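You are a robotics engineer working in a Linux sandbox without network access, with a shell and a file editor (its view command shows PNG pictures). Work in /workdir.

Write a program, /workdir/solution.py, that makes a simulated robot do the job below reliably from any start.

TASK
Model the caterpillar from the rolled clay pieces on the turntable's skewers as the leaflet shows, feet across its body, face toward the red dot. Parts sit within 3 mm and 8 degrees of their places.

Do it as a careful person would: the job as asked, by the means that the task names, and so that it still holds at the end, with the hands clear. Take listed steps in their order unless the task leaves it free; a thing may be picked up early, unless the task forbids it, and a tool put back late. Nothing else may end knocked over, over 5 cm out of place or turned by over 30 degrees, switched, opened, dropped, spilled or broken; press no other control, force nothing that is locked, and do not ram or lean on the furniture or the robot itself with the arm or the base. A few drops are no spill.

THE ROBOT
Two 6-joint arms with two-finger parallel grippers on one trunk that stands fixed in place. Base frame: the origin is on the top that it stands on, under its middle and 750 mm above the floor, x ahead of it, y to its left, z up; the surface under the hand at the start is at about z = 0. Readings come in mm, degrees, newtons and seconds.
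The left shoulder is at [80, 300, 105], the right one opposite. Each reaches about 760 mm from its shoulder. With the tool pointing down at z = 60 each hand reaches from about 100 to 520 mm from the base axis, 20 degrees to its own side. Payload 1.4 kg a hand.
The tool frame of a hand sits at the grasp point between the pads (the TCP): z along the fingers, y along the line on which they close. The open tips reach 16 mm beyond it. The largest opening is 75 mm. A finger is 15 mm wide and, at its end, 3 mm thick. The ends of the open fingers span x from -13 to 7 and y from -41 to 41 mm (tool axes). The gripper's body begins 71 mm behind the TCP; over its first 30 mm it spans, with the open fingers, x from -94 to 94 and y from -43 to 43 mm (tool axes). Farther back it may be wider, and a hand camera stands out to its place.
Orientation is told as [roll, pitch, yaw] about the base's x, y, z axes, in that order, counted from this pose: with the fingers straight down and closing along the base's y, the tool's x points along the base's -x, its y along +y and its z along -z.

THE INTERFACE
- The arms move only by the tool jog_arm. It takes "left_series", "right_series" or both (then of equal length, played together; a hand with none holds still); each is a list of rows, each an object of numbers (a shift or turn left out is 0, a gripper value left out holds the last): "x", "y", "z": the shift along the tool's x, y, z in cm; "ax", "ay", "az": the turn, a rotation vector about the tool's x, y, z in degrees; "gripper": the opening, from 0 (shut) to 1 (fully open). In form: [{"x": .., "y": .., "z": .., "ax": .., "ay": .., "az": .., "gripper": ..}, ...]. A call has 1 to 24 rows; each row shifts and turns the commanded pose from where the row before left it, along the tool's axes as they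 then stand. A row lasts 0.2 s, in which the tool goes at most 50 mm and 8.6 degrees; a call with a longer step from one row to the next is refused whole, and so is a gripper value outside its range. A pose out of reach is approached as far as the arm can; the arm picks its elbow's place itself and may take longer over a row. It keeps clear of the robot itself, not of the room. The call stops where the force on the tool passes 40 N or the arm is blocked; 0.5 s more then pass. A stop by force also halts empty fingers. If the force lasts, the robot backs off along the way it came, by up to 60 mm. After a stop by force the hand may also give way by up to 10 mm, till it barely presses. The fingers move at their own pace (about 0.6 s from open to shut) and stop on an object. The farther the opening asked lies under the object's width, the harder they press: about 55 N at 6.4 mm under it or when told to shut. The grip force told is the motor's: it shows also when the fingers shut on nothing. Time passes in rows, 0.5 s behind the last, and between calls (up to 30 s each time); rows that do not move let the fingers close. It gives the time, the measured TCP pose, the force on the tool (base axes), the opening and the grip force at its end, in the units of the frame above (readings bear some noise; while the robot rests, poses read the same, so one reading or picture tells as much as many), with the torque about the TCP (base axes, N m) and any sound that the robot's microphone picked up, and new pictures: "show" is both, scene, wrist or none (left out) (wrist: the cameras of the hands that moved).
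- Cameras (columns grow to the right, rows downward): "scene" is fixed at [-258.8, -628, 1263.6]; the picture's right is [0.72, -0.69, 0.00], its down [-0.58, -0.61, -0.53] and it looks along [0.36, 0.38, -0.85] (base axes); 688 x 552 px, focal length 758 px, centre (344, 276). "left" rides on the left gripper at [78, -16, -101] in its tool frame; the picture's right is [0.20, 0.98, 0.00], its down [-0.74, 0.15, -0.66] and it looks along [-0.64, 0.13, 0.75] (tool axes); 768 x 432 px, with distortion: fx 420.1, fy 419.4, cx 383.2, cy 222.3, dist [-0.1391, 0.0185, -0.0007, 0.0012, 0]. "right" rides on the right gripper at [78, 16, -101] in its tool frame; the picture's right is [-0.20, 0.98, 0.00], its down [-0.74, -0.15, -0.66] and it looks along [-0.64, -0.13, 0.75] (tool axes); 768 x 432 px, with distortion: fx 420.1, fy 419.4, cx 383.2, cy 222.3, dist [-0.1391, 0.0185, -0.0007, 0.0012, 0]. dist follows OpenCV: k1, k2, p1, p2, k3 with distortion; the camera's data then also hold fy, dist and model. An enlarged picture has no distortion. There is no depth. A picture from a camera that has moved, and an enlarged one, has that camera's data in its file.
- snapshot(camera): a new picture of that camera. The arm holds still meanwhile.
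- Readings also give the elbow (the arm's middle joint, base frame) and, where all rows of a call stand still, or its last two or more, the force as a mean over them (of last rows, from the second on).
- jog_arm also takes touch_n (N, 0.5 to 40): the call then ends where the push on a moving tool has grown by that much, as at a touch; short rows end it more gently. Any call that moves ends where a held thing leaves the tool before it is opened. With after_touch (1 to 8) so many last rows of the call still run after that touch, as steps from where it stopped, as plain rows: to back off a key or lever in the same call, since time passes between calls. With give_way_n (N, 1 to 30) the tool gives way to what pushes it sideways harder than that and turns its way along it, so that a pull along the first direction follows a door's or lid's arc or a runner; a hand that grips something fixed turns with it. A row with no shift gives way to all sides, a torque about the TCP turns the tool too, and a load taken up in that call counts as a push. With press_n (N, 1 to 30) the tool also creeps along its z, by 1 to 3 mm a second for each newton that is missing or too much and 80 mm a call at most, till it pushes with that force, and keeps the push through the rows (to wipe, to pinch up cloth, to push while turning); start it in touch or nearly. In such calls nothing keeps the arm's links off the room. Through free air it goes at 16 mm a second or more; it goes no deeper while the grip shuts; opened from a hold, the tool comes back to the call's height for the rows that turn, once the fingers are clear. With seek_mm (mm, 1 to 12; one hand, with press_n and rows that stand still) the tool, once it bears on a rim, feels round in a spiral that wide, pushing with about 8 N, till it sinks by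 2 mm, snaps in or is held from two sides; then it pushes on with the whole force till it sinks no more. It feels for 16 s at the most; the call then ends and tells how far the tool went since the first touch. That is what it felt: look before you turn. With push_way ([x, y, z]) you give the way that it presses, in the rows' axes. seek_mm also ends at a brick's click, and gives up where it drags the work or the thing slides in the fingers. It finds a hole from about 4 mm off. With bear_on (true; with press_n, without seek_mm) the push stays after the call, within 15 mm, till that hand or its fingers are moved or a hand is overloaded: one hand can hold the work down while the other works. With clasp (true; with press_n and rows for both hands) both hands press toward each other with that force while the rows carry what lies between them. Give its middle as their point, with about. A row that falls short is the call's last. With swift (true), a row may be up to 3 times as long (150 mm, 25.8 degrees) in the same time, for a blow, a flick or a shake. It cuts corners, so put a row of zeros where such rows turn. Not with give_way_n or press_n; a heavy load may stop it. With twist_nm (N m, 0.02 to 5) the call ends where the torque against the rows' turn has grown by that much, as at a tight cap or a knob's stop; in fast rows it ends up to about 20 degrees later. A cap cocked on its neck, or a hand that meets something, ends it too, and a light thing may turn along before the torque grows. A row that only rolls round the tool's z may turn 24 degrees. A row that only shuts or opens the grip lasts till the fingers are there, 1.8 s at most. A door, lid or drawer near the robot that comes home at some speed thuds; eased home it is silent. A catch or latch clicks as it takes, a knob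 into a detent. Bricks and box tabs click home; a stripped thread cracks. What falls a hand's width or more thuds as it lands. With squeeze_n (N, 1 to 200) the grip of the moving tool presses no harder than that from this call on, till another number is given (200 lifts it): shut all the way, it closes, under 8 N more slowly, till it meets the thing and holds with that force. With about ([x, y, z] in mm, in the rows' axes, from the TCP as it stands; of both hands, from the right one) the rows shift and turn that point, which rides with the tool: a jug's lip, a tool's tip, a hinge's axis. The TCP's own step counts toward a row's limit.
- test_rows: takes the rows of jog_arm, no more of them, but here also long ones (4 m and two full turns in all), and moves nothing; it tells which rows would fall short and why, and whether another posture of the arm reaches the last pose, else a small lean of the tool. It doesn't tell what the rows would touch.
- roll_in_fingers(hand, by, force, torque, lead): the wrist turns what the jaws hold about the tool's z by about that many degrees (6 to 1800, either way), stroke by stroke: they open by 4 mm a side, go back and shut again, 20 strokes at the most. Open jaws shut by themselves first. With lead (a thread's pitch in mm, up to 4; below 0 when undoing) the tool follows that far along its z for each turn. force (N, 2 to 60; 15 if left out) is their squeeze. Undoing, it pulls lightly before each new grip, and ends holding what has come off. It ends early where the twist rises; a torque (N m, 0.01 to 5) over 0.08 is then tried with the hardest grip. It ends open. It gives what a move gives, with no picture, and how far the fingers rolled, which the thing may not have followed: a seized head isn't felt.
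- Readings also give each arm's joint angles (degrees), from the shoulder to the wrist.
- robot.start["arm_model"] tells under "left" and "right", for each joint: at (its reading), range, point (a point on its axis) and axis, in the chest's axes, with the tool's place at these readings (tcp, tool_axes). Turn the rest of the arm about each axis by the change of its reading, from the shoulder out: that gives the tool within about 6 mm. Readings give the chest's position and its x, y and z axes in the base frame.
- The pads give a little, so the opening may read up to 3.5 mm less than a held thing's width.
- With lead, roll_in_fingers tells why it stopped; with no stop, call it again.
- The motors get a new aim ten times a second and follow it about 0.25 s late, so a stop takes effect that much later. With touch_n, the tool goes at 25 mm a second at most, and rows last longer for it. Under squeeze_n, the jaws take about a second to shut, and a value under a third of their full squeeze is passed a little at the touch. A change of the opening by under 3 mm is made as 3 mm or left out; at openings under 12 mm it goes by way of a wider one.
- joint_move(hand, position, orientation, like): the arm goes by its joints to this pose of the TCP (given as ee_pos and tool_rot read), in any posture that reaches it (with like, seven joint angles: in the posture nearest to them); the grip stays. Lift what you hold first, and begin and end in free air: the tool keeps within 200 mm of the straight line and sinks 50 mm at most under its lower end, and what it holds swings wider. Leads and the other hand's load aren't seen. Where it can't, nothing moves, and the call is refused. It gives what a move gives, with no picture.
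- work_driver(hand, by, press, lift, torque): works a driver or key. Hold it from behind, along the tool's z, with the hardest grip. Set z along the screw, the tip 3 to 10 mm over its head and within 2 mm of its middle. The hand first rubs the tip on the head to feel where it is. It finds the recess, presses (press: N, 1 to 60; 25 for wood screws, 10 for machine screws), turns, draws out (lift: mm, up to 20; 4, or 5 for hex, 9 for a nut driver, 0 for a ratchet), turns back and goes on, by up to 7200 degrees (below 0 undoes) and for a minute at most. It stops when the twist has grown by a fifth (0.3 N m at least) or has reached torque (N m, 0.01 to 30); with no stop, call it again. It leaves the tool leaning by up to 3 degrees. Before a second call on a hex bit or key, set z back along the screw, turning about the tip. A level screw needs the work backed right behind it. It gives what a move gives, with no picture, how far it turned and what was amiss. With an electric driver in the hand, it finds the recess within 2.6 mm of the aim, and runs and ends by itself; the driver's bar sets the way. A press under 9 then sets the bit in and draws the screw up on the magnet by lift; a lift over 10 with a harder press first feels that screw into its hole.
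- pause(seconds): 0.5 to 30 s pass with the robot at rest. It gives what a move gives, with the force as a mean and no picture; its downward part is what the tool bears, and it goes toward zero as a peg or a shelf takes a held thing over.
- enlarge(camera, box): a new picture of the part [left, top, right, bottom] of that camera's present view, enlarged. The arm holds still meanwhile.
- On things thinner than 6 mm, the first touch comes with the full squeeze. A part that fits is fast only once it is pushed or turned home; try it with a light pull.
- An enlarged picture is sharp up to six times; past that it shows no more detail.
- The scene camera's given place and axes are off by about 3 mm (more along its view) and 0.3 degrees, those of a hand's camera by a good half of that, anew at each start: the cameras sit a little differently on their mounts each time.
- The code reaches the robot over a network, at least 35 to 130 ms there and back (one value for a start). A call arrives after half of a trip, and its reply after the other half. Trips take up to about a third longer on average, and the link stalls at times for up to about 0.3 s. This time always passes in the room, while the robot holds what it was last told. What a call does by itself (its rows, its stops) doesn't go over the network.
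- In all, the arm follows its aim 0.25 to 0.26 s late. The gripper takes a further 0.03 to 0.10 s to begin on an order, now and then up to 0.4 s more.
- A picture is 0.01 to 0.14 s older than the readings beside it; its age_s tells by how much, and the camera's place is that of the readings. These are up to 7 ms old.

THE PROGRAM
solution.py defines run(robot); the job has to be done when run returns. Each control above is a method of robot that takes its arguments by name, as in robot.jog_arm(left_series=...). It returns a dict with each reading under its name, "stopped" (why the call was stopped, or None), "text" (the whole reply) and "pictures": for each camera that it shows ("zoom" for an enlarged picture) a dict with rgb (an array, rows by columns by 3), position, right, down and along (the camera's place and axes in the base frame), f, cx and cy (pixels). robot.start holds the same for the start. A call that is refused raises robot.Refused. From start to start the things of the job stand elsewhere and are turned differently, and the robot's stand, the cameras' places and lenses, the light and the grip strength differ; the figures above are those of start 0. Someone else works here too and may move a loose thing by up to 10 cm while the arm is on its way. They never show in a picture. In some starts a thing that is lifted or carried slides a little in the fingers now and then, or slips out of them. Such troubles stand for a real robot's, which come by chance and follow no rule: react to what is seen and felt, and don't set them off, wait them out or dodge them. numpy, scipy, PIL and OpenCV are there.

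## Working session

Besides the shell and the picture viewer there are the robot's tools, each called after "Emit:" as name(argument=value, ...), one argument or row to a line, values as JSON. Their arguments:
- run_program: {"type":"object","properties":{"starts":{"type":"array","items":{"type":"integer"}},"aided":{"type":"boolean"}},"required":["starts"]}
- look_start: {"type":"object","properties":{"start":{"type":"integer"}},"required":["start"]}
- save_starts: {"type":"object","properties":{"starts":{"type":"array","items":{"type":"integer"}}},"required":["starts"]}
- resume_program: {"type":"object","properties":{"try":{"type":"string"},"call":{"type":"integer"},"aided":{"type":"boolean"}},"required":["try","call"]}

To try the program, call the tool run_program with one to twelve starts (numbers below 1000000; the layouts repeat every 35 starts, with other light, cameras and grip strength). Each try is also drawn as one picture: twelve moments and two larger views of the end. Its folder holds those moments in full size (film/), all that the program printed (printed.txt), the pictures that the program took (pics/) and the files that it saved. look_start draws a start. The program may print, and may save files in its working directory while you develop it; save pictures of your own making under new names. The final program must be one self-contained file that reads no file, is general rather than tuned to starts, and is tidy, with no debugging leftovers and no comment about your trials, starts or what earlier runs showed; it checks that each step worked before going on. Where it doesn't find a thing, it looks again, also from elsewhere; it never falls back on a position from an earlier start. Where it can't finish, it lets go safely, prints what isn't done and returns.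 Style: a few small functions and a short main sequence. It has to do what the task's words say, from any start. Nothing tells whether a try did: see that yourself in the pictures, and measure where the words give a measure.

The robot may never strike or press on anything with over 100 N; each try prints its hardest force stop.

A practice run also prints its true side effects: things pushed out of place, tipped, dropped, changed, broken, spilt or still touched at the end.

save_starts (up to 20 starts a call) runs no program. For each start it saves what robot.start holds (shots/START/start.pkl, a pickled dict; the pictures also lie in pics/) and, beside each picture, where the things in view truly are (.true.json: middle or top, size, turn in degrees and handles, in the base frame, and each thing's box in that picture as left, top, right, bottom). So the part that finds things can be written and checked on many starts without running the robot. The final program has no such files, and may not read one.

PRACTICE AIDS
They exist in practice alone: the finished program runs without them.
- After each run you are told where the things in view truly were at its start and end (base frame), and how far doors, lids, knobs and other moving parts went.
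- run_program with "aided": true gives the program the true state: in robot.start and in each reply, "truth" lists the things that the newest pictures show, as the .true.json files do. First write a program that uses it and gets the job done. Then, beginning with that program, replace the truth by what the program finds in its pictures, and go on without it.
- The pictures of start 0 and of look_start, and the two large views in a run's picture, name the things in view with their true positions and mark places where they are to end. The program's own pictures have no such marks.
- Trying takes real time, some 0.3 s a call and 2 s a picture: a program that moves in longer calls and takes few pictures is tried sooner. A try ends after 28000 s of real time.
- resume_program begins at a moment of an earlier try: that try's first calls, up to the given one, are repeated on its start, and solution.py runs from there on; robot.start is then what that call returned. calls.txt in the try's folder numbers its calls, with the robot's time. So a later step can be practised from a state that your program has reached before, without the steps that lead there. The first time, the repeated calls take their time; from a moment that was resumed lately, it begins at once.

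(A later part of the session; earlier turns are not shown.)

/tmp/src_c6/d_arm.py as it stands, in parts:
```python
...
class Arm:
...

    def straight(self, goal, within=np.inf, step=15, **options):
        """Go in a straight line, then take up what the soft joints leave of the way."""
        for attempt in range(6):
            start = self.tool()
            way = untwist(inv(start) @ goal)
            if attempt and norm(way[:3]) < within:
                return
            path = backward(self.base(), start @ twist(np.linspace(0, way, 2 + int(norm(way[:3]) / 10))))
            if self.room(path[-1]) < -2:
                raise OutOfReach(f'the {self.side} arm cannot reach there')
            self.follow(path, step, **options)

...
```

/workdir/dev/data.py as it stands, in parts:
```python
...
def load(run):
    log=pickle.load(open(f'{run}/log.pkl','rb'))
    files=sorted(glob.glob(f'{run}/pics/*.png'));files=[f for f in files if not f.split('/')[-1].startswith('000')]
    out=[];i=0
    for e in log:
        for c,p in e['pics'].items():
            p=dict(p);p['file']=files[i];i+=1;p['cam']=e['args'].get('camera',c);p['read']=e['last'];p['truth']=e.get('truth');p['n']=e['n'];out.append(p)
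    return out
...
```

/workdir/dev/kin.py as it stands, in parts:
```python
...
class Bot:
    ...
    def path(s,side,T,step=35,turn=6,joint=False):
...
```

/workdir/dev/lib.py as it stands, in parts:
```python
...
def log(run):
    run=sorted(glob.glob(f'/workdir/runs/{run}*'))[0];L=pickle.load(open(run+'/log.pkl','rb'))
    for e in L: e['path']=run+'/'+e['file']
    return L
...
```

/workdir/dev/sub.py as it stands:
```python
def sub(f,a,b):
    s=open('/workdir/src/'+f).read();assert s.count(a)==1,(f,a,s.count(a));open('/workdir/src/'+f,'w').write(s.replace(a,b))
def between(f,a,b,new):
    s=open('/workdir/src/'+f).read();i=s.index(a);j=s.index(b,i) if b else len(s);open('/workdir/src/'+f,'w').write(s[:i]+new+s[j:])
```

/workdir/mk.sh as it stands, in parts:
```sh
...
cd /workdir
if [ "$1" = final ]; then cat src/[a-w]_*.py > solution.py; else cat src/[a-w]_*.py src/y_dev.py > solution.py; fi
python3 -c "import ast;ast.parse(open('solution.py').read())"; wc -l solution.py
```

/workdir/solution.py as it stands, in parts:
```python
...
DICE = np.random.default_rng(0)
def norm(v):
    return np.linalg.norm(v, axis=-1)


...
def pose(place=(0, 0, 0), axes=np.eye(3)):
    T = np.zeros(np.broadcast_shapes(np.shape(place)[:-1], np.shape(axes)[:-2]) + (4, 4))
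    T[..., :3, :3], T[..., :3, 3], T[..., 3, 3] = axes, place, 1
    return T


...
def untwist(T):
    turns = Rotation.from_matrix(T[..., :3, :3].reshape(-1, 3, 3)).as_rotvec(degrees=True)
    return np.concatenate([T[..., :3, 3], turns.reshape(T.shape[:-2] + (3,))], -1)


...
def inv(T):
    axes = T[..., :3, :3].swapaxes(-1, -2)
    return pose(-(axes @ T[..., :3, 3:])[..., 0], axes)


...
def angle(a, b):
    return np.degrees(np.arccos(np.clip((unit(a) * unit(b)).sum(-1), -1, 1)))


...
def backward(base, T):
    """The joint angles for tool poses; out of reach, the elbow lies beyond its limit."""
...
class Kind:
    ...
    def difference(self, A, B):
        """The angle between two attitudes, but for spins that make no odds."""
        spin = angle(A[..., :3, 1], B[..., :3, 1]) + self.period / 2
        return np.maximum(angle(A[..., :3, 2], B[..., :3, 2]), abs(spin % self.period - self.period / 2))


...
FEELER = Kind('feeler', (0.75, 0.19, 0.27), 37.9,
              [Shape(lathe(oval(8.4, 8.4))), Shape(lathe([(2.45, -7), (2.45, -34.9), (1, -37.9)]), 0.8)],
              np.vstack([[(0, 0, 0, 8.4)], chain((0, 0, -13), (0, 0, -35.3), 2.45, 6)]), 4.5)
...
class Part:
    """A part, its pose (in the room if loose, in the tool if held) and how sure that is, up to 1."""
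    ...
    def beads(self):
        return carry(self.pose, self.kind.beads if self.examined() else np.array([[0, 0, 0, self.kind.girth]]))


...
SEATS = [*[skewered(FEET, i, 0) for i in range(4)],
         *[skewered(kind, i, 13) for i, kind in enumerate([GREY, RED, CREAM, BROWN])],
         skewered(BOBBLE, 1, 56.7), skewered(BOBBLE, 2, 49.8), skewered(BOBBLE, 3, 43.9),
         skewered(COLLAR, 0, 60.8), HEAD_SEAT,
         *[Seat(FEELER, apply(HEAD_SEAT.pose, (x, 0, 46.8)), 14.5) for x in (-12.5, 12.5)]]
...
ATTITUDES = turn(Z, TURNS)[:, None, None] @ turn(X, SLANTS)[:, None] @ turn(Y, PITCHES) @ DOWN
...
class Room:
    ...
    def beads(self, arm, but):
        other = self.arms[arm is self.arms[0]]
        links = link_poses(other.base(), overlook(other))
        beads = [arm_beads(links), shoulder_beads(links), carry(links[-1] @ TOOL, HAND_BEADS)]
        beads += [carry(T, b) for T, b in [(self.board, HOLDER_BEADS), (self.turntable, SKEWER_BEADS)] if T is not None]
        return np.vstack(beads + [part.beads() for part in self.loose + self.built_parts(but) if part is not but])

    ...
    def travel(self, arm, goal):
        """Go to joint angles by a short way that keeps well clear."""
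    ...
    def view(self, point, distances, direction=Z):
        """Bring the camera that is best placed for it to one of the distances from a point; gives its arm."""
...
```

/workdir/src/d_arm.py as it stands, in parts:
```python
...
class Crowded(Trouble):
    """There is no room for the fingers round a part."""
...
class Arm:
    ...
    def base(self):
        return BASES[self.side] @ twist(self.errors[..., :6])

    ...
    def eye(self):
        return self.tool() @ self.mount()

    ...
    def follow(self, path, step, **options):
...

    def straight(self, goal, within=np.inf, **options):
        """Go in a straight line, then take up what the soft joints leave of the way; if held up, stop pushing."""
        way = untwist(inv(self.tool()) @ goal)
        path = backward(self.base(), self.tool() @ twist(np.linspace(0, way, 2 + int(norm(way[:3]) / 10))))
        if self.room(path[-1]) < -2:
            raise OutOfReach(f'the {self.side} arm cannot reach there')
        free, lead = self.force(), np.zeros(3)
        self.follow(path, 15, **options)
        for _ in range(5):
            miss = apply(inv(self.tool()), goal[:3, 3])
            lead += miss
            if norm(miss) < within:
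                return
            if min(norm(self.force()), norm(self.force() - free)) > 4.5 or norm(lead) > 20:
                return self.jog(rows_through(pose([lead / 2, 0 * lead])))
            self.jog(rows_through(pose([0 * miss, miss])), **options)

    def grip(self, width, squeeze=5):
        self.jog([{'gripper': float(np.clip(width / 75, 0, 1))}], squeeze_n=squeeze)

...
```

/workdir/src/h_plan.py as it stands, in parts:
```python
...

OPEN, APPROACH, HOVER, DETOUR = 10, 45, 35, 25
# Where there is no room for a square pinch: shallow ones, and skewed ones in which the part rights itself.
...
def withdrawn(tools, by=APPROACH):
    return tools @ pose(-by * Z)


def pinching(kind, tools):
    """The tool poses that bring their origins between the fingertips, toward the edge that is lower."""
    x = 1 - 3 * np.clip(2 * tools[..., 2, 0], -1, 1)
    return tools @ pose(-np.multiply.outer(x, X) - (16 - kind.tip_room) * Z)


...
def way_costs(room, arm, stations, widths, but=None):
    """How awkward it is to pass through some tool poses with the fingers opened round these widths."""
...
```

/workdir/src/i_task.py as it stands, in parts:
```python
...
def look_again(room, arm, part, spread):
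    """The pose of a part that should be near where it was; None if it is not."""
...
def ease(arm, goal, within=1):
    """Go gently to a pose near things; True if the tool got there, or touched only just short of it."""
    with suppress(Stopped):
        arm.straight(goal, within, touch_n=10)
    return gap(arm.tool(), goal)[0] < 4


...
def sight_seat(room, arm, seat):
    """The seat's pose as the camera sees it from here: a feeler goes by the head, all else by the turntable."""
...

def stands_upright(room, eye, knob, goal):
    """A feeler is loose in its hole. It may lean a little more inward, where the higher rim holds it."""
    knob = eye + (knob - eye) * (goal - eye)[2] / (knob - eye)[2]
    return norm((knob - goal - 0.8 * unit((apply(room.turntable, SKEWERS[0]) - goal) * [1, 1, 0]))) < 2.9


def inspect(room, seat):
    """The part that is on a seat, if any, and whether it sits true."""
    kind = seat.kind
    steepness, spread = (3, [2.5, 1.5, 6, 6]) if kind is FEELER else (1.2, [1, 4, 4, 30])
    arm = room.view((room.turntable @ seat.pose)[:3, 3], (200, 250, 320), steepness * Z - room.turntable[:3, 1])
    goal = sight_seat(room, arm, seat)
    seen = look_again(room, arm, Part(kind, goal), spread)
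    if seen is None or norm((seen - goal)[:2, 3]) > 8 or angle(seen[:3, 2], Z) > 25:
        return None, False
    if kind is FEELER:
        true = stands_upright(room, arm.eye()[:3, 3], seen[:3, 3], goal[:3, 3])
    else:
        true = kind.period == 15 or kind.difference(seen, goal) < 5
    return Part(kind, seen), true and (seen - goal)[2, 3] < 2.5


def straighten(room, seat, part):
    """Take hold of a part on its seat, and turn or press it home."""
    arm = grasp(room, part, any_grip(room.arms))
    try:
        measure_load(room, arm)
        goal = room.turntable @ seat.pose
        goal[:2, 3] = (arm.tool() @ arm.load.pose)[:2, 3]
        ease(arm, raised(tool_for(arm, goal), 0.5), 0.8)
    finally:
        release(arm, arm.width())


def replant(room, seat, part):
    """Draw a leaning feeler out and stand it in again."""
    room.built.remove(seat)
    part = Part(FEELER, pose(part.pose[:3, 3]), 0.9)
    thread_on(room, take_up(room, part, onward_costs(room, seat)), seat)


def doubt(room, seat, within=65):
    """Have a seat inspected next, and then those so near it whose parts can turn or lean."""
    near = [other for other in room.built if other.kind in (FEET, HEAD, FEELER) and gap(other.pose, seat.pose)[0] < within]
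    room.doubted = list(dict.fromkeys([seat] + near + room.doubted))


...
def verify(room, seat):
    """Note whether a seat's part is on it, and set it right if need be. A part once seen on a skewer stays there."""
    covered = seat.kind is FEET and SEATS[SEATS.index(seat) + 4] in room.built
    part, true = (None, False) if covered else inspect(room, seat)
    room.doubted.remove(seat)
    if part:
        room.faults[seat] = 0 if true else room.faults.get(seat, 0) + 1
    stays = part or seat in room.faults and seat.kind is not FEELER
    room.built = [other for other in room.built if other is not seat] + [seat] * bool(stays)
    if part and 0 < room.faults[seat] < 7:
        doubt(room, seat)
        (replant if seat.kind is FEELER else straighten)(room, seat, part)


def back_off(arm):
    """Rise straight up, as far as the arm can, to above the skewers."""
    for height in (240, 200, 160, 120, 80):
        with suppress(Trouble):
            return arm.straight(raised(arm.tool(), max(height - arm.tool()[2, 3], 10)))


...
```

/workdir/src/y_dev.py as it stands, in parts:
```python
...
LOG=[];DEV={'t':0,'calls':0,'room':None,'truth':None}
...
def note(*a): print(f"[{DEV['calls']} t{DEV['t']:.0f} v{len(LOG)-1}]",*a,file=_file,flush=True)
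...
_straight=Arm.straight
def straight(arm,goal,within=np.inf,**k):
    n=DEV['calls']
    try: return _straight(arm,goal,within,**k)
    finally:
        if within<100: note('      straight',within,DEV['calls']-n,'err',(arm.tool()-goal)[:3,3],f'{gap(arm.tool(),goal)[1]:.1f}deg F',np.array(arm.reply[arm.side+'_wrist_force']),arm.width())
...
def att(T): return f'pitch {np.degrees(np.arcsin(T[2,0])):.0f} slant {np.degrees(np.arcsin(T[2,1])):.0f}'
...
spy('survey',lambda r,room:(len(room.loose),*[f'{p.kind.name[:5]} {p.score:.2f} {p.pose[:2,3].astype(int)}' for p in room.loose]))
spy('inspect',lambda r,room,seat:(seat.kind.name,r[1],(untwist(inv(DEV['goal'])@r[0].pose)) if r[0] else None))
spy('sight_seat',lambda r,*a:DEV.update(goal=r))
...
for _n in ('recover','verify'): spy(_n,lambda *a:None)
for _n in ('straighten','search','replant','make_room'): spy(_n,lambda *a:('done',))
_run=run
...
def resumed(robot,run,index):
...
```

```bash
cd /workdir; cp -r src /tmp/src_c7; cat dev/sub.py; python3 - <<'E'
import sys; sys.path.insert(0,'dev')
from sub import *
sub('src/d_arm.py',"def straight(self, goal, within=np.inf, **options):","def straight(self, goal, within=np.inf, step=15, **options):")
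sub('src/d_arm.py',"self.follow(path, 15, **options)","self.follow(path, step, **options)")
between('src/i_task.py','def stands_upright','def straighten','''def inspect(room, seat):
    """The part that is on a seat, if any, and whether it sits true."""
    kind, place = seat.kind, room.turntable @ seat.pose
    steepness, spread = (3, [2.5, 1.5, 6, 6]) if kind is FEELER else (1.2, [1, 4, 4, 30])
    arm = room.view(place[:3, 3], (200, 250, 320), steepness * Z - room.turntable[:3, 1])
    goal = sight_seat(room, arm, seat)
    seen = look_again(room, arm, Part(kind, goal), spread)
    if seen is None or norm((seen - goal)[:2, 3]) > 8 or angle(seen[:3, 2], Z) > 25:
        return None, False
    off = (seen - goal)[:3, 3]
    if kind is not FEELER:
        return Part(kind, place @ inv(goal) @ seen), off[2] < 2.5 and (kind.period == 15 or kind.difference(seen, goal) < 5)
    ray = (seen - arm.eye())[:3, 3]
    lean = off - ray * off[2] / ray[2]
    return Part(kind, pose(lean) @ place), norm(lean) < 2 + 0.2 * room.faults.get(seat, 0)


''')
between('src/i_task.py','def replant','def doubt','''def nudge(room, seat, part):
    """Push a leaning feeler up with one finger, just past the vertical, where the rim of its hole holds it."""
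    place = (room.turntable @ seat.pose)[:3, 3]
    tools, lean = pose(place) @ pinching(FEELER, ATTITUDES), part.pose[:3, 3] - place
    ways = -np.sign(tools[..., :3, 1] @ lean)[..., None] * tools[..., :3, 1]
    ends = pose(ways * (WIDEST / 2 - FEELER.beads[0, 3] + PAST)) @ tools
    starts = pose(ways * (ways @ lean - PAST - 2.5)[..., None]) @ ends
    aslant = (angle(ways, -lean) / 15) ** 2
    costs = np.array([way_costs(room, arm, [withdrawn(starts), starts], np.where(aslant < 14, WIDEST - OPEN, np.inf), part)
                      + aslant + 2 * (arm is not room.busy) for arm in room.arms])
    best = np.unravel_index(costs.argmin(), costs.shape)
    if np.isinf(costs[best]):
        raise Crowded('no way to stand the feeler up')
    arm, start, end = room.arms[best[0]], starts[best[1:]], ends[best[1:]]
    note('nudge',arm.side,lean,ways[best[1:]],att(start),costs[best])
    arm.grip(WIDEST)
    room.travel(arm, backward(arm.base(), withdrawn(start)))
    arm.straight(withdrawn(start, 20), 1.5)
    shift = pose(sight_seat(room, arm, seat)[:3, 3] - place)
    ease(arm, shift @ start, 0.8)
    arm.straight(shift @ end, 0.5, 1.5)
    arm.straight(shift @ start)
    arm.straight(withdrawn(start))


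''')
sub('src/i_task.py','(replant if','(nudge if')
sub('src/h_plan.py','OPEN, APPROACH, HOVER, DETOUR = 10, 45, 35, 25','WIDEST, OPEN, APPROACH, HOVER, DETOUR = 75, 10, 45, 35, 25\nPAST=0.7')
sub('src/y_dev.py',"'replant',","'nudge',")
sub('src/y_dev.py',"def straight(arm,goal,within=np.inf,**k):","def straight(arm,goal,within=np.inf,*a,**k):")
sub('src/y_dev.py',"_straight(arm,goal,within,**k)","_straight(arm,goal,within,*a,**k)")
sub('src/y_dev.py',"(untwist(inv(DEV['goal'])@r[0].pose))","(untwist(inv(room.turntable@seat.pose)@r[0].pose))")
E
cat > /tmp/z_test23.py <<'E'

def tilts():
    F=sorted([t for t in DEV['truth'] if 'feeler' in t['name'] and 165<t['centre'][2]<250],key=lambda t:-t['centre'][1])
    return [t['tilt'] for t in F]
def run(robot):
    global PAST
    name='020_start7' if robot.start['t']<1500 else '020_start37'
    room=resumed(robot,name,-1)
    for i in range(14):
        try:
            seat=SEATS[13+i%2];place=room.turntable@seat.pose
            PAST=4;a=DICE.uniform(0,6.28)
            nudge(room,seat,Part(FEELER,pose([2*np.cos(a),2*np.sin(a),0])@place))
            PAST=0.7;seq=[]
            for n in range(6):
                room.faults[seat]=n
                part,true=inspect(room,seat);seq+=[tilts(),(inv(place)@part.pose)[:2,3]]
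                if true: break
                nudge(room,seat,part)
            note('RESULT',i%2,true,*seq)
        except Trouble: note(traceback.format_exc());back_off(room.busy)
    pickle.dump(LOG,open('log.pkl','wb'))
E
./mk.sh; cat /tmp/z_test23.py >> solution.py
```

```text
def sub(f,a,b):
    s=open('/workdir/src/'+f).read();assert s.count(a)==1,(f,a,s.count(a));open('/workdir/src/'+f,'w').write(s.replace(a,b))
def between(f,a,b,new):
    s=open('/workdir/src/'+f).read();i=s.index(a);j=s.index(b,i) if b else len(s);open('/workdir/src/'+f,'w').write(s[:i]+new+s[j:])
1635 solution.py
Traceback (most recent call last):
  File "<stdin>", line 3, in <module>
  File "/workdir/dev/sub.py", line 2, in sub
    s=open('/workdir/src/'+f).read();assert s.count(a)==1,(f,a,s.count(a));open('/workdir/src/'+f,'w').write(s.replace(a,b))
      ~~~~^^^^^^^^^^^^^^^^^^^
FileNotFoundError: [Errno 2] No such file or directory: '/workdir/src/src/d_arm.py'
```

Emit:
resume_program(
  try="020_start7",
  call=924,
  aided=true,
)

```text
start 7: the program crashed; ended at 1273 s after 0 calls; force stops 0; side effects: none; picture: runs/023_start7/film.png
truly, at the start (base frame, mm): modelling turntable middle [376.0, -56.0, 74.0], turned -90.0 degrees; pair of clay feet middle [319.0, 293.0, 17.0], turned -43.0 degrees; grey clay ball middle [237.0, 245.0, 34.0], turned -65.0 degrees; pair of clay feet middle [421.0, 298.0, 17.0], turned 122.0 degrees; red clay ball middle [294.0, 161.0, 32.0], turned 175.0 degrees; yellow clay bobble middle [182.0, -217.0, 9.0], turned 141.0 degrees; pair of clay feet middle [199.0, 135.0, 17.0], turned -7.0 degrees; cream clay ball middle [553.0, 257.0, 19.0], turned 76.0 degrees; yellow clay bobble middle [377.0, -354.0, 19.0],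 turned 121.0 degrees; pair of clay feet middle [255.0, 335.0, 17.0], turned 31.0 degrees; brown clay ball middle [463.0, 172.0, 25.0], turned 176.0 degrees; yellow clay bobble middle [300.0, -476.0, 9.0], turned 90.0 degrees; blue clay collar middle [299.0, -398.0, 16.0], turned -1.0 degrees; green clay head middle [435.0, -310.0, 35.0], turned -73.0 degrees; red clay feeler middle [254.0, -270.0, 16.0], turned -142.0 degrees; red clay feeler middle [186.0, -169.0, 6.0], turned -9.0 degrees
truly, at the end (base frame, mm): modelling turntable middle [376.0, -56.0, 74.0], turned -90.0 degrees; pair of clay feet middle [378.0, -92.0, 53.0], turned -90.0 degrees; grey clay ball middle [372.0, 2.0, 83.0], turned -108.0 degrees; pair of clay feet middle [371.0, 2.0, 53.0], turned 94.0 degrees; red clay ball middle [382.0, -48.0, 81.0], turned 125.0 degrees; yellow clay bobble middle [378.0, -93.0, 105.0], turned 140.0 degrees; pair of clay feet middle [368.0, -131.0, 53.0], turned -90.0 degrees; cream clay ball middle [378.0, -93.0, 78.0], turned 21.0 degrees; yellow clay bobble middle [367.0, -131.0, 99.0], turned 158.0 degrees; pair of clay feet middle [382.0, -47.0, 53.0], turned 91.0 degrees; brown clay ball middle [367.0, -131.0, 74.0], turned -147.0 degrees; yellow clay bobble middle [382.0, -48.0, 112.0], turned 151.0 degrees; blue clay collar middle [371.0, 2.0, 112.0], turned 4.0 degrees; green clay head middle [372.0, 2.0, 143.0], turned -91.0 degrees; red clay feeler middle [371.0, 16.0, 174.0], turned -111.0 degrees; red clay feeler middle [372.0, -10.0, 174.0], turned -94.0 degrees
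Traceback (most recent call last):
  File "solution.py", line 1648, in run
    nudge(room,seat,Part(FEELER,pose([2*np.cos(a),2*np.sin(a),0])@place))
    ^^^^^
NameError: name 'nudge' is not defined
```

```bash
cd /workdir; grep -E "RESULT|Error|Trouble|Crowded" runs/023_start7/dev.txt | cut -c1-240; grep "nudge [lr]" runs/023_start7/dev.txt | head -50 | cut -c1-260
```

```text
(no output)
```

```bash
cd /workdir; python3 - <<'E'
import sys; sys.path.insert(0,'dev')
from sub import *
sub('d_arm.py',"def straight(self, goal, within=np.inf, **options):","def straight(self, goal, within=np.inf, step=15, **options):")
sub('d_arm.py',"self.follow(path, 15, **options)","self.follow(path, step, **options)")
between('i_task.py','def stands_upright','def straighten','''def inspect(room, seat):
    """The part that is on a seat, if any, and whether it sits true."""
    kind, place = seat.kind, room.turntable @ seat.pose
    steepness, spread = (3, [2.5, 1.5, 6, 6]) if kind is FEELER else (1.2, [1, 4, 4, 30])
    arm = room.view(place[:3, 3], (200, 250, 320), steepness * Z - room.turntable[:3, 1])
    goal = sight_seat(room, arm, seat)
    seen = look_again(room, arm, Part(kind, goal), spread)
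    if seen is None or norm((seen - goal)[:2, 3]) > 8 or angle(seen[:3, 2], Z) > 25:
        return None, False
    off = (seen - goal)[:3, 3]
    if kind is not FEELER:
        return Part(kind, place @ inv(goal) @ seen), off[2] < 2.5 and (kind.period == 15 or kind.difference(seen, goal) < 5)
    ray = (seen - arm.eye())[:3, 3]
    lean = off - ray * off[2] / ray[2]
    return Part(kind, pose(lean) @ place), norm(lean) < 2 + 0.2 * room.faults.get(seat, 0)


''')
between('i_task.py','def replant','def doubt','''def nudge(room, seat, part):
    """Push a leaning feeler up with one finger, just past the vertical, where the rim of its hole holds it."""
    place = (room.turntable @ seat.pose)[:3, 3]
    tools, lean = pose(place) @ pinching(FEELER, ATTITUDES), part.pose[:3, 3] - place
    ways = -np.sign(tools[..., :3, 1] @ lean)[..., None] * tools[..., :3, 1]
    ends = pose(ways * (WIDEST / 2 - FEELER.beads[0, 3] + PAST)) @ tools
    starts = pose(ways * (ways @ lean - PAST - 2.5)[..., None]) @ ends
    aslant = (angle(ways, -lean) / 15) ** 2
    costs = np.array([way_costs(room, arm, [withdrawn(starts), starts], np.where(aslant < 14, WIDEST - OPEN, np.inf), part)
                      + aslant + 2 * (arm is not room.busy) for arm in room.arms])
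    best = np.unravel_index(costs.argmin(), costs.shape)
    if np.isinf(costs[best]):
        raise Crowded('no way to stand the feeler up')
    arm, start, end = room.arms[best[0]], starts[best[1:]], ends[best[1:]]
    note('nudge',arm.side,lean,ways[best[1:]],att(start),costs[best])
    arm.grip(WIDEST)
    room.travel(arm, backward(arm.base(), withdrawn(start)))
    arm.straight(withdrawn(start, 20), 1.5)
    shift = pose(sight_seat(room, arm, seat)[:3, 3] - place)
    ease(arm, shift @ start, 0.8)
    arm.straight(shift @ end, 0.5, 1.5)
    arm.straight(shift @ start)
    arm.straight(withdrawn(start))


''')
sub('i_task.py','(replant if','(nudge if')
sub('h_plan.py','OPEN, APPROACH, HOVER, DETOUR = 10, 45, 35, 25','WIDEST, OPEN, APPROACH, HOVER, DETOUR = 75, 10, 45, 35, 25\nPAST=0.7')
sub('y_dev.py',"'replant',","'nudge',")
sub('y_dev.py',"def straight(arm,goal,within=np.inf,**k):","def straight(arm,goal,within=np.inf,*a,**k):")
sub('y_dev.py',"_straight(arm,goal,within,**k)","_straight(arm,goal,within,*a,**k)")
sub('y_dev.py',"(untwist(inv(DEV['goal'])@r[0].pose))","(untwist(inv(room.turntable@seat.pose)@r[0].pose))")
E
./mk.sh; cat /tmp/z_test23.py >> solution.py
```

```text
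1649 solution.py
```

Emit:
resume_program(
  try="020_start7",
  call=924,
  aided=true,
)

```text
start 7: the program ran to its end; ended at 1959 s after 508 calls; force stops 0; side effects: none; picture: runs/024_start7/film.png
truly, at the start (base frame, mm): modelling turntable middle [376.0, -56.0, 74.0], turned -90.0 degrees; pair of clay feet middle [319.0, 293.0, 17.0], turned -43.0 degrees; grey clay ball middle [237.0, 245.0, 34.0], turned -65.0 degrees; pair of clay feet middle [421.0, 298.0, 17.0], turned 122.0 degrees; red clay ball middle [294.0, 161.0, 32.0], turned 175.0 degrees; yellow clay bobble middle [182.0, -217.0, 9.0], turned 141.0 degrees; pair of clay feet middle [199.0, 135.0, 17.0], turned -7.0 degrees; cream clay ball middle [553.0, 257.0, 19.0], turned 76.0 degrees; yellow clay bobble middle [377.0, -354.0, 19.0], turned 121.0 degrees; pair of clay feet middle [255.0, 335.0, 17.0], turned 31.0 degrees; brown clay ball middle [463.0, 172.0, 25.0], turned 176.0 degrees; yellow clay bobble middle [300.0, -476.0, 9.0], turned 90.0 degrees; blue clay collar middle [299.0, -398.0, 16.0], turned -1.0 degrees; green clay head middle [435.0, -310.0, 35.0], turned -73.0 degrees; red clay feeler middle [254.0, -270.0, 16.0], turned -142.0 degrees; red clay feeler middle [186.0, -169.0, 6.0], turned -9.0 degrees
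truly, at the end (base frame, mm): modelling turntable middle [376.0, -56.0, 74.0], turned -90.0 degrees; pair of clay feet middle [378.0, -92.0, 53.0], turned -90.0 degrees; grey clay ball middle [372.0, 2.0, 83.0], turned -108.0 degrees; pair of clay feet middle [371.0, 2.0, 53.0], turned 94.0 degrees; red clay ball middle [382.0, -48.0, 81.0], turned 125.0 degrees; yellow clay bobble middle [378.0, -93.0, 105.0], turned 140.0 degrees; pair of clay feet middle [368.0, -131.0, 53.0], turned -90.0 degrees; cream clay ball middle [378.0, -93.0, 78.0], turned 21.0 degrees; yellow clay bobble middle [367.0, -131.0, 99.0], turned 158.0 degrees; pair of clay feet middle [382.0, -47.0, 53.0], turned 91.0 degrees; brown clay ball middle [367.0, -131.0, 74.0], turned -147.0 degrees; yellow clay bobble middle [382.0, -48.0, 112.0], turned 151.0 degrees; blue clay collar middle [371.0, 2.0, 112.0], turned 4.0 degrees; green clay head middle [372.0, 2.0, 143.0], turned -91.0 degrees; red clay feeler middle [371.0, 13.0, 174.0], turned -105.0 degrees; red clay feeler middle [370.0, -9.0, 174.0], turned -87.0 degrees
solution.py:1618: RuntimeWarning: invalid value encountered in arcsin
  def att(T): return f'pitch {np.degrees(np.arcsin(T[2,0])):.0f} slant {np.degrees(np.arcsin(T[2,1])):.0f}'
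```

```bash
cd /workdir; grep -E "RESULT|Error|Trouble|Crowded" runs/024_start7/dev.txt | cut -c1-240; grep "nudge [lr]" runs/024_start7/dev.txt | head -50 | cut -c1-260
```

```text
[88 t1383 v19] RESULT 0 True [10, 0] [-5.   1.7] [7, 0] [0.6 3.6] [6, 0] [0.4 3.3] [0, 0] [ 0.5 -0.2]
[244 t1579 v51] RESULT 1 False [0, 7] [-0.6 -3. ] [0, 4] [ 0.3 -2.2] [0, 9] [4.6 1.7] [0, 5] [-2.1  1.7] [0, 8] [-2.8 -3.3] [0, 7] [-2.9  2. ]
[302 t1658 v62] sight_turntable TROUBLE Trouble the turntable is not where it was ['sight_turntable']
[302 t1658 v62] sight_seat TROUBLE Trouble the turntable is not where it was ['sight_seat', 'sight_turntable']
[302 t1658 v62] nudge TROUBLE Trouble the turntable is not where it was ['nudge', 'sight_seat', 'sight_turntable']
    raise Trouble('the turntable is not where it was')
<run_path>.Trouble: the turntable is not where it was
[334 t1702 v68] sight_turntable TROUBLE Trouble the turntable is not where it was ['sight_turntable']
[334 t1702 v68] sight_seat TROUBLE Trouble the turntable is not where it was ['sight_seat', 'sight_turntable']
[334 t1702 v68] nudge TROUBLE Trouble the turntable is not where it was ['nudge', 'sight_seat', 'sight_turntable']
    raise Trouble('the turntable is not where it was')
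<run_path>.Trouble: the turntable is not where it was
[371 t1757 v74] sight_turntable TROUBLE Trouble the turntable is not where it was ['sight_turntable']
[371 t1757 v74] sight_seat TROUBLE Trouble the turntable is not where it was ['sight_seat', 'sight_turntable']
[371 t1757 v74] nudge TROUBLE Trouble the turntable is not where it was ['nudge', 'sight_seat', 'sight_turntable']
    raise Trouble('the turntable is not where it was')
<run_path>.Trouble: the turntable is not where it was
[405 t1802 v80] sight_turntable TROUBLE Trouble the turntable is not where it was ['sight_turntable']
[405 t1802 v80] sight_seat TROUBLE Trouble the turntable is not where it was ['sight_seat', 'sight_turntable']
[405 t1802 v80] nudge TROUBLE Trouble the turntable is not where it was ['nudge', 'sight_seat', 'sight_turntable']
    raise Trouble('the turntable is not where it was')
<run_path>.Trouble: the turntable is not where it was
[412 t1813 v81] sight_turntable TROUBLE Trouble the turntable is not where it was ['sight_turntable']
[412 t1813 v81] sight_seat TROUBLE Trouble the turntable is not where it was ['sight_seat', 'sight_turntable']
[412 t1813 v81] nudge TROUBLE Trouble the turntable is not where it was ['nudge', 'sight_seat', 'sight_turntable']
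    raise Trouble('the turntable is not where it was')
<run_path>.Trouble: the turntable is not where it was
[418 t1821 v82] sight_turntable TROUBLE Trouble the turntable is not where it was ['sight_turntable']
[418 t1821 v82] sight_seat TROUBLE Trouble the turntable is not where it was ['sight_seat', 'sight_turntable']
[418 t1821 v82] nudge TROUBLE Trouble the turntable is not where it was ['nudge', 'sight_seat', 'sight_turntable']
    raise Trouble('the turntable is not where it was')
<run_path>.Trouble: the turntable is not where it was
[424 t1833 v83] sight_turntable TROUBLE Trouble the turntable is not where it was ['sight_turntable']
[424 t1833 v83] sight_seat TROUBLE Trouble the turntable is not where it was ['sight_seat', 'sight_turntable']
[424 t1833 v83] nudge TROUBLE Trouble the turntable is not where it was ['nudge', 'sight_seat', 'sight_turntable']
    raise Trouble('the turntable is not where it was')
<run_path>.Trouble: the turntable is not where it was
[434 t1857 v84] sight_turntable TROUBLE Trouble the turntable is not where it was ['sight_turntable']
[434 t1857 v84] sight_seat TROUBLE Trouble the turntable is not where it was ['sight_seat', 'sight_turntable']
[434 t1857 v84] nudge TROUBLE Trouble the turntable is not where it was ['nudge', 'sight_seat', 'sight_turntable']
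    raise Trouble('the turntable is not where it was')
<run_path>.Trouble: the turntable is not where it was
[441 t1865 v85] sight_turntable TROUBLE Trouble the turntable is not where it was ['sight_turntable']
[441 t1865 v85] sight_seat TROUBLE Trouble the turntable is not where it was ['sight_seat', 'sight_turntable']
[441 t1865 v85] nudge TROUBLE Trouble the turntable is not where it was ['nudge', 'sight_seat', 'sight_turntable']
    raise Trouble('the turntable is not where it was')
<run_path>.Trouble: the turntable is not where it was
[446 t1872 v86] sight_turntable TROUBLE Trouble the turntable is not where it was ['sight_turntable']
[446 t1872 v86] sight_seat TROUBLE Trouble the turntable is not where it was ['sight_seat', 'sight_turntable']
[446 t1872 v86] nudge TROUBLE Trouble the turntable is not where it was ['nudge', 'sight_seat', 'sight_turntable']
    raise Trouble('the turntable is not where it was')
<run_path>.Trouble: the turntable is not where it was
[473 t1905 v92] sight_turntable TROUBLE Trouble the turntable is not where it was ['sight_turntable']
[473 t1905 v92] sight_seat TROUBLE Trouble the turntable is not where it was ['sight_seat', 'sight_turntable']
[473 t1905 v92] nudge TROUBLE Trouble the turntable is not where it was ['nudge', 'sight_seat', 'sight_turntable']
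    raise Trouble('the turntable is not where it was')
<run_path>.Trouble: the turntable is not where it was
[507 t1955 v98] sight_turntable TROUBLE Trouble the turntable is not where it was ['sight_turntable']
[507 t1955 v98] sight_seat TROUBLE Trouble the turntable is not where it was ['sight_seat', 'sight_turntable']
[507 t1955 v98] nudge TROUBLE Trouble the turntable is not where it was ['nudge', 'sight_seat', 'sight_turntable']
    raise Trouble('the turntable is not where it was')
<run_path>.Trouble: the turntable is not where it was
[0 t0 v-1] nudge left [-1.3 -1.5  0. ] [0.7 0.7 0. ] pitch -90 slant 0 3.3168444438519047
[22 t1301 v4] nudge left [1.5 5.1 0. ] [-0.3 -1.  -0. ] pitch -90 slant 0 0.017116953853787028
[42 t1328 v9] nudge left [ 3.6 -0.5  0. ] [-1.  0. -0.] pitch -80 slant 0 0.3192848315966566
[63 t1355 v14] nudge left [ 3.3 -0.3  0. ] [-1.  0. -0.] pitch -80 slant 0 0.10414974464776533
[88 t1383 v19] nudge left [ 2.  -0.1  0. ] [-1.  0. -0.] pitch -60 slant 0 0.030487915986624377
[109 t1409 v24] nudge left [-3.1  0.5  0. ] [ 1. -0.  0.] pitch -60 slant 0 0.35500083332400095
[134 t1436 v29] nudge left [-2.2 -0.4  0. ] [1.  0.3 0. ] pitch nan slant 0 0.1374903896934966
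[153 t1463 v34] nudge left [ 1.8 -4.6  0. ] [-0.3  1.   0. ] pitch -60 slant 0 0.16421997435953897
[175 t1489 v39] nudge left [1.6 2.2 0. ] [-0.7 -0.7 -0.1] pitch -30 slant 8 1.6172722176762253
[197 t1515 v44] nudge right [-3.3  2.7  0. ] [ 0.9 -0.5 -0. ] pitch -80 slant 0 2.378430607413036
[225 t1555 v49] nudge right [2.  2.9 0. ] [-0.7 -0.7 -0.3] pitch -10 slant 16 3.1265110023710814
[244 t1579 v51] nudge right [-0.9  1.8  0. ] [ 0.5 -0.9 -0. ] pitch -80 slant 0 0.03591951621646297
[270 t1608 v56] nudge right [ 3.4 -3.3  0. ] [-0.9  0.5  0. ] pitch -30 slant 0 0.9182932191243637
[294 t1636 v61] nudge left [-1.2 -3.3  0. ] [0.7 0.7 0. ] pitch -90 slant 0 6.21801129149555
[303 t1661 v62] nudge left [1.2 1.6 0. ] [-0.7 -0.7 -0.1] pitch -30 slant 8 1.618682496022925
[323 t1683 v67] nudge right [-3.3  2.8  0. ] [ 0.9 -0.5 -0. ] pitch -80 slant 0 2.481397240103128
[335 t1706 v68] nudge right [ 1.4 -1.5  0. ] [-0.9  0.5  0. ] pitch -30 slant 0 1.3723813224674748
[362 t1734 v73] nudge left [-3.8 -3.   0. ] [0.9 0.5 0. ] pitch -90 slant 0 2.3008157875633475
[372 t1759 v74] nudge left [-1.2 -1.6  0. ] [0.5 0.9 0. ] pitch -80 slant 0 0.15480756772718343
[398 t1786 v79] nudge right [-2.4  2.9  0. ] [ 0.9 -0.5 -0. ] pitch -80 slant 0 3.8418571525252156
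[406 t1806 v80] nudge right [-1.7 -1.   0. ] [1.  0.3 0.1] pitch -40 slant -8 1.570184215013401
[413 t1816 v81] nudge right [2.  0.2 0. ] [-1.  0.  0.] pitch -70 slant 0 0.1678476850949583
[419 t1826 v82] nudge right [-0.2 -2.   0. ] [ 0.   0.7 -0.7] pitch -45 slant -45 9.578405598909937
[425 t1837 v83] nudge left [-1.3 -1.5  0. ] [0.7 0.7 0. ] pitch -80 slant 0 2.1223005550227945
[435 t1859 v84] nudge left [1.8 0.8 0. ] [-0.9 -0.5 -0. ] pitch -90 slant 0 0.1564949878194875
[442 t1866 v85] nudge left [ 0.2 -2.   0. ] [0. 1. 0.] pitch -80 slant 0 0.14526029667199755
[447 t1874 v86] nudge left [ 1.1 -1.7  0. ] [-0.7  0.7 -0.3] pitch -10 slant -16 3.9169097003153306
[465 t1893 v91] nudge left [-3.7 -3.4  0. ] [0.9 0.5 0. ] pitch -90 slant 0 0.6671798715928137
[474 t1906 v92] nudge left [ 1.  -1.7  0. ] [-0.3  1.  -0. ] pitch 50 slant 0 1.0248206102443493
[496 t1929 v97] nudge right [-3.5  3.   0. ] [ 0.9 -0.5 -0. ] pitch -80 slant 0 2.574867713674136
```

```bash
cd /workdir; awk -F'[][ ]' '$2>=22 && $2<=245' runs/024_start7/dev.txt | grep -E "straight 0|nudge [lr]|inspect feeler q|sight_seat" | sed 's/deg F.*//; s/ true \[372.0, 2.0, 143.0\] 0 -91.0//' | cut -c1-170 | head -64
```

```text
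[22 t1301 v4]    inspect feeler q0.96 m0 at [364.8  20.  187.7] tilt 2 moved [1.2 5.  0.7] 1.8 true [373.0, 17.0, 174.0] 10 -105.0
[22 t1301 v4] nudge left [1.5 5.1 0. ] [-0.3 -1.  -0. ] pitch -90 slant 0 0.017116953853787028
[30 t1312 v6]    sight_seat head q0.99 m2 at [363.9   2.  143.3] tilt 1 moved [-0.   0.1  0.1] 1.6
[34 t1318 v6]       straight 0.8 4 err [ 0.4 -0.2  0.7] 0.3
[36 t1320 v6]       straight 0.5 2 err [ 0.2 -0.3 -0.2] 0.1
[41 t1328 v8]    sight_seat head q0.77 m4 at [364.    3.1 139.4] tilt 0 moved [-0.5 -0.2 -1.7] 1.4
[42 t1328 v9]    inspect feeler q1.00 m0 at [367.1  15.1 187.2] tilt 0 moved [ 3.1 -0.5  0.9] 0.5 true [374.0, 14.0, 174.0] 7 -104.0
[42 t1328 v9] nudge left [ 3.6 -0.5  0. ] [-1.  0. -0.] pitch -80 slant 0 0.3192848315966566
[48 t1337 v11]    sight_seat head q0.86 m1 at [361.7  -0.4 142.8] tilt 1 moved [ 0.2 -0.2  0.1] 1.5
[53 t1342 v11]       straight 0.8 5 err [ 0.6  0.2 -0.4] 0.6
[57 t1346 v11]       straight 0.5 4 err [0.  0.1 0.1] 0.4
[62 t1355 v13]    sight_seat head q0.79 m4 at [362.8   2.  141.1] tilt 0 moved [ 0.3 -0.6 -0.8] 1.1
[63 t1355 v14]    inspect feeler q1.00 m0 at [365.8  14.4 188.6] tilt 0 moved [ 3.1 -0.1  0.7] 0.1 true [374.0, 14.0, 174.0] 6 -105.0
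[63 t1355 v14] nudge left [ 3.3 -0.3  0. ] [-1.  0. -0.] pitch -80 slant 0 0.10414974464776533
[71 t1365 v16]    sight_seat head q0.81 m1 at [363.1   1.2 143.1] tilt 1 moved [ 0.2 -0.1  0.1] 1.6
[76 t1370 v16]       straight 0.8 5 err [-0.  -0.7 -0.2] 0.6
[82 t1376 v16]       straight 0.5 6 err [-0.5  0.   0.1] 0.2
[87 t1383 v18]    sight_seat head q0.77 m2 at [363.3   2.  141.1] tilt 0 moved [ 0.4 -0.5 -0.9] 1.1
[88 t1383 v19]    inspect feeler q1.00 m0 at [362.7  14.1 188.6] tilt 0 moved [-0.4 -0.4  0.7] 0.2 true [372.0, 14.0, 174.0] 0 -105.0
[88 t1383 v19] nudge left [ 2.  -0.1  0. ] [-1.  0. -0.] pitch -60 slant 0 0.030487915986624377
[96 t1394 v21]    sight_seat head q0.86 m2 at [362.4  -0.2 142.1] tilt 1 moved [ 0.4  0.5 -0.4] 1.4
[102 t1399 v21]       straight 0.8 6 err [-0.   0.8 -1.3] 0.5
[103 t1401 v21]       straight 0.5 1 err [ 0.3 -0.2  0.4] 0.2
[108 t1409 v23]    sight_seat head q0.59 m2 at [363.2   2.5 141.2] tilt 0 moved [ 0.3 -0.1 -1.2] 1.1
[109 t1409 v24]    inspect feeler q1.00 m0 at [360.   -9.6 188.2] tilt 0 moved [-3.1  0.5  0.3] 0.2 true [370.0, -10.0, 174.0] 7 -93.0
[109 t1409 v24] nudge left [-3.1  0.5  0. ] [ 1. -0.  0.] pitch -60 slant 0 0.35500083332400095
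[116 t1418 v26]    sight_seat head q0.82 m1 at [362.2  -0.2 142.9] tilt 1 moved [0.1 0.2 0.1] 1.3
[122 t1424 v26]       straight 0.8 6 err [-0.4 -0.6 -2.3] 0.7
[128 t1429 v26]       straight 0.5 6 err [-0.1  0.2 -1. ] 0.4
[133 t1436 v28]    sight_seat head q0.61 m2 at [362.8   2.3 141.1] tilt 0 moved [ 0.4 -0.  -1.3] 1.1
[134 t1436 v29]    inspect feeler q1.00 m0 at [360.4 -10.6 188.4] tilt 0 moved [-2.4 -0.3  0.6] 0.4 true [371.0, -10.0, 174.0] 4 -91.0
[134 t1436 v29] nudge left [-2.2 -0.4  0. ] [1.  0.3 0. ] pitch nan slant 0 0.1374903896934966
[140 t1446 v31]    sight_seat head q0.90 m0 at [362.7   0.3 143. ] tilt 0 moved [0.1 0.1 0. ] 0.8
[144 t1451 v31]       straight 0.8 4 err [-0.6 -0.1  0.5] 0.5
[147 t1454 v31]       straight 0.5 3 err [ 0.2 -0.1  0.3] 0.4
[152 t1463 v33]    sight_seat head q0.77 m4 at [363.3   1.8 140.5] tilt 0 moved [ 0.4  0.4 -1.3] 1.2
[153 t1463 v34]    inspect feeler q0.96 m0 at [364.8 -15.2 187.9] tilt 5 moved [ 1.5 -4.5  0.6] 5.2 true [373.0, -13.0, 174.0] 9 -92.0
[153 t1463 v34] nudge left [ 1.8 -4.6  0. ] [-0.3  1.   0. ] pitch -60 slant 0 0.16421997435953897
[159 t1471 v36]    sight_seat head q0.85 m1 at [366.3   4.8 143.4] tilt 1 moved [-0.   0.1  0.2] 0.9
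[163 t1477 v36]       straight 0.8 4 err [0.1 0.2 0.6] 0.6
[169 t1482 v36]       straight 0.5 6 err [ 0.3 -0.1  1. ] 0.3
[174 t1489 v38]    sight_seat head q0.77 m4 at [364.7   3.3 141. ] tilt 0 moved [ 0.4  0.6 -1.3] 1.3
[175 t1489 v39]    inspect feeler q1.00 m0 at [366.1  -7.  188.4] tilt 4 moved [1.3 2.2 0.6] 3.8 true [373.0, -9.0, 174.0] 5 -95.0
[175 t1489 v39] nudge left [1.6 2.2 0. ] [-0.7 -0.7 -0.1] pitch -30 slant 8 1.6172722176762253
[181 t1498 v41]    sight_seat head q0.83 m3 at [365.3   1.8 143.1] tilt 0 moved [-0.4 -0.4  1. ] 0.8
[185 t1502 v41]       straight 0.8 4 err [ 0.3 -0.3 -0.4] 0.5
[191 t1507 v41]       straight 0.5 6 err [0.1 0.8 1.1] 0.4
[196 t1515 v43]    sight_seat head q0.69 m2 at [364.7   3.3 140.6] tilt 0 moved [ 0.6  0.5 -1.4] 1.1
[197 t1515 v44]    inspect feeler q1.00 m0 at [361.4  -6.4 187.6] tilt 0 moved [-3.4  2.8  0.2] 0.3 true [370.0, -9.0, 174.0] 8 -95.0
[197 t1515 v44] nudge right [-3.3  2.7  0. ] [ 0.9 -0.5 -0. ] pitch -80 slant 0 2.378430607413036
[207 t1533 v46]    sight_seat head q0.90 m1 at [363.9   4.9 144.8] tilt 1 moved [0.3 0.4 0.5] 2.3
[213 t1542 v46]       straight 0.8 6 err [ 0.5 -0.  -0. ] 0.5
[219 t1547 v46]       straight 0.5 6 err [ 0.2 -0.8  0.6] 0.5
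[224 t1555 v48]    sight_seat head q0.78 m3 at [362.5   2.6 141. ] tilt 0 moved [ 0.3  0.4 -1.6] 1.3
[225 t1555 v49]    inspect feeler q1.00 m0 at [364.4  -7.  188.1] tilt 0 moved [1.9 2.8 0.3] 0.0 true [373.0, -9.0, 174.0] 7 -91.0
[225 t1555 v49] nudge right [2.  2.9 0. ] [-0.7 -0.7 -0.3] pitch -10 slant 16 3.1265110023710814
[231 t1566 v51]    sight_seat head q0.78 m3 at [365.6  -0.2 142.1] tilt 0 moved [ 1.1  0.  -1. ] 1.1
[237 t1572 v51]       straight 0.8 6 err [ 0.3 -0.3 -0.7] 0.2
[242 t1577 v51]       straight 0.5 5 err [0.2 0.2 0.4] 0.3
[244 t1579 v51] nudge right [-0.9  1.8  0. ] [ 0.5 -0.9 -0. ] pitch -80 slant 0 0.03591951621646297
```

```bash
cd /workdir; python3 - <<'E'
import pickle,glob,numpy as np
np.set_printoptions(precision=2,suppress=True,linewidth=200)
for r in sorted(glob.glob('runs/020_*')+glob.glob('runs/019_*')):
    L=pickle.load(open(r+'/log.pkl','rb'))
    for side in ('left','right'):
        y=[(np.linalg.inv(e['tool'])@e['fits'][0][3])[1,3] for e in L if e['tag']=='measure_load' and e['side']==side and e['fits'] and e['fits'][0][4]>0.7]
        if y: print(r,side,len(y),np.percentile(y,[10,50,90]))
E
cat dev/feel.py; python3 dev/feel.py 020 | cut -c1-400 | tail -20
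```

```text
runs/019_start12 left 50 [-0.33 -0.17 -0.07]
runs/019_start12 right 14 [0.62 0.69 0.71]
runs/019_start19 left 12 [0.41 0.44 0.45]
runs/019_start37 left 14 [0.09 0.12 0.35]
runs/019_start37 right 45 [-0.6  -0.46 -0.4 ]
runs/019_start4 left 23 [-0.03  0.15  0.22]
runs/019_start4 right 43 [0.26 0.35 0.42]
runs/019_start7 left 20 [0.22 0.26 0.45]
runs/019_start7 right 48 [0.3  0.36 0.47]
runs/020_start19 left 46 [0.21 0.32 0.54]
runs/020_start19 right 33 [0.47 0.51 0.59]
runs/020_start37 left 18 [-0.13 -0.06  0.14]
runs/020_start37 right 95 [-0.67 -0.5  -0.37]
runs/020_start4 left 29 [-0.19 -0.1   0.06]
runs/020_start4 right 51 [0.13 0.29 0.38]
runs/020_start7 left 17 [0.02 0.09 0.17]
runs/020_start7 right 45 [0.14 0.25 0.37]
exec(open('/workdir/dev/lib.py').read())
for run in sys.argv[1:]:
  for d in sorted(glob.glob(f'/workdir/runs/{run}*')):
    L=log(os.path.basename(d));print('==',d[14:]);last=None
    for i,e in enumerate(L):
        if e['built']<13 or not e['truth']: continue
        H=[t for t in e['truth'] if 'head' in t['name']]
        F=sorted([t for t in e['truth'] if 'feeler' in t['name'] and 165<t['centre'][2]<186],key=lambda t:t['centre'][1])
        if not H: continue
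        s=' '.join(f"{'+' if t['centre'][1]>H[0]['centre'][1] else '-'}{t['tilt']}{'^' if t['centre'][2]>175.5 else ''}" for t in F)+('L' if e['load'] else '')+f" h{H[0]['tilt']}/{H[0]['yaw']:.0f}"
        if s!=last and F: print(f'v{i}:{s}',end=' | ')
        last=s
    print()
== 020_start19
v306:+1^L h0/-92 | v307:+3 h0/-92 | v315:+3L h0/-92 | v320:-2^ +9L h0/-92 | v321:-6 +10 h0/-92 | v328:-10L h0/-91 | v333:-9 +9^L h0/-91 | v334:-10 h0/-96 | v340:-8L h0/-96 | v341:-10 h0/-89 | v376:+0^L h0/-89 | v377:+2 h0/-89 | v385:+2L h0/-89 | v390:-1^ +2L h0/-89 | v391:-2 +2 h0/-89 | 
== 020_start37
v365:+0^L h0/-90 | v366:+9 h0/-90 | v375:+0^L h0/-90 | v376:+2 h0/-90 | v384:+2L h0/-90 | v389:+0L h0/-90 | v393:-1^ +0L h0/-90 | v394:-8 +1 h0/-90 | v398:+9L h0/-91 | v403:-0^ +9L h0/-91 | v404:-1 +10 h1/-91 | v411:-11L h1/-91 | v416:-13 +1^L h1/-91 | v417:-14 +2 h2/-91 | v426:+9L h0/-92 | v431:-0^ +9L h0/-92 | v432:-0 +9 h0/-92 | v439:-13L h1/-92 | v444:-13 +0^L h1/-92 | v445:-13 +2 h0/-92 | v45
== 020_start4
v355:+1^L h0/-91 | v356:+7 h0/-91 | v463:+7L h0/-91 | v468:-0^ +7L h1/-91 | v469:-2 +7 h0/-92 | v476:-2L h0/-92 | v481:-3 +0^L h0/-92 | v482:-3 +2 h0/-92 | 
== 020_start7
v221:+0^L h0/-91 | v222:+0 h0/-91 | v276:+0L h0/-91 | v277:+0 h0/-91 | v280:+0L h0/-91 | v285:-0^ +3L h1/-91 | v286:-1 +3 h0/-91 | 
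```

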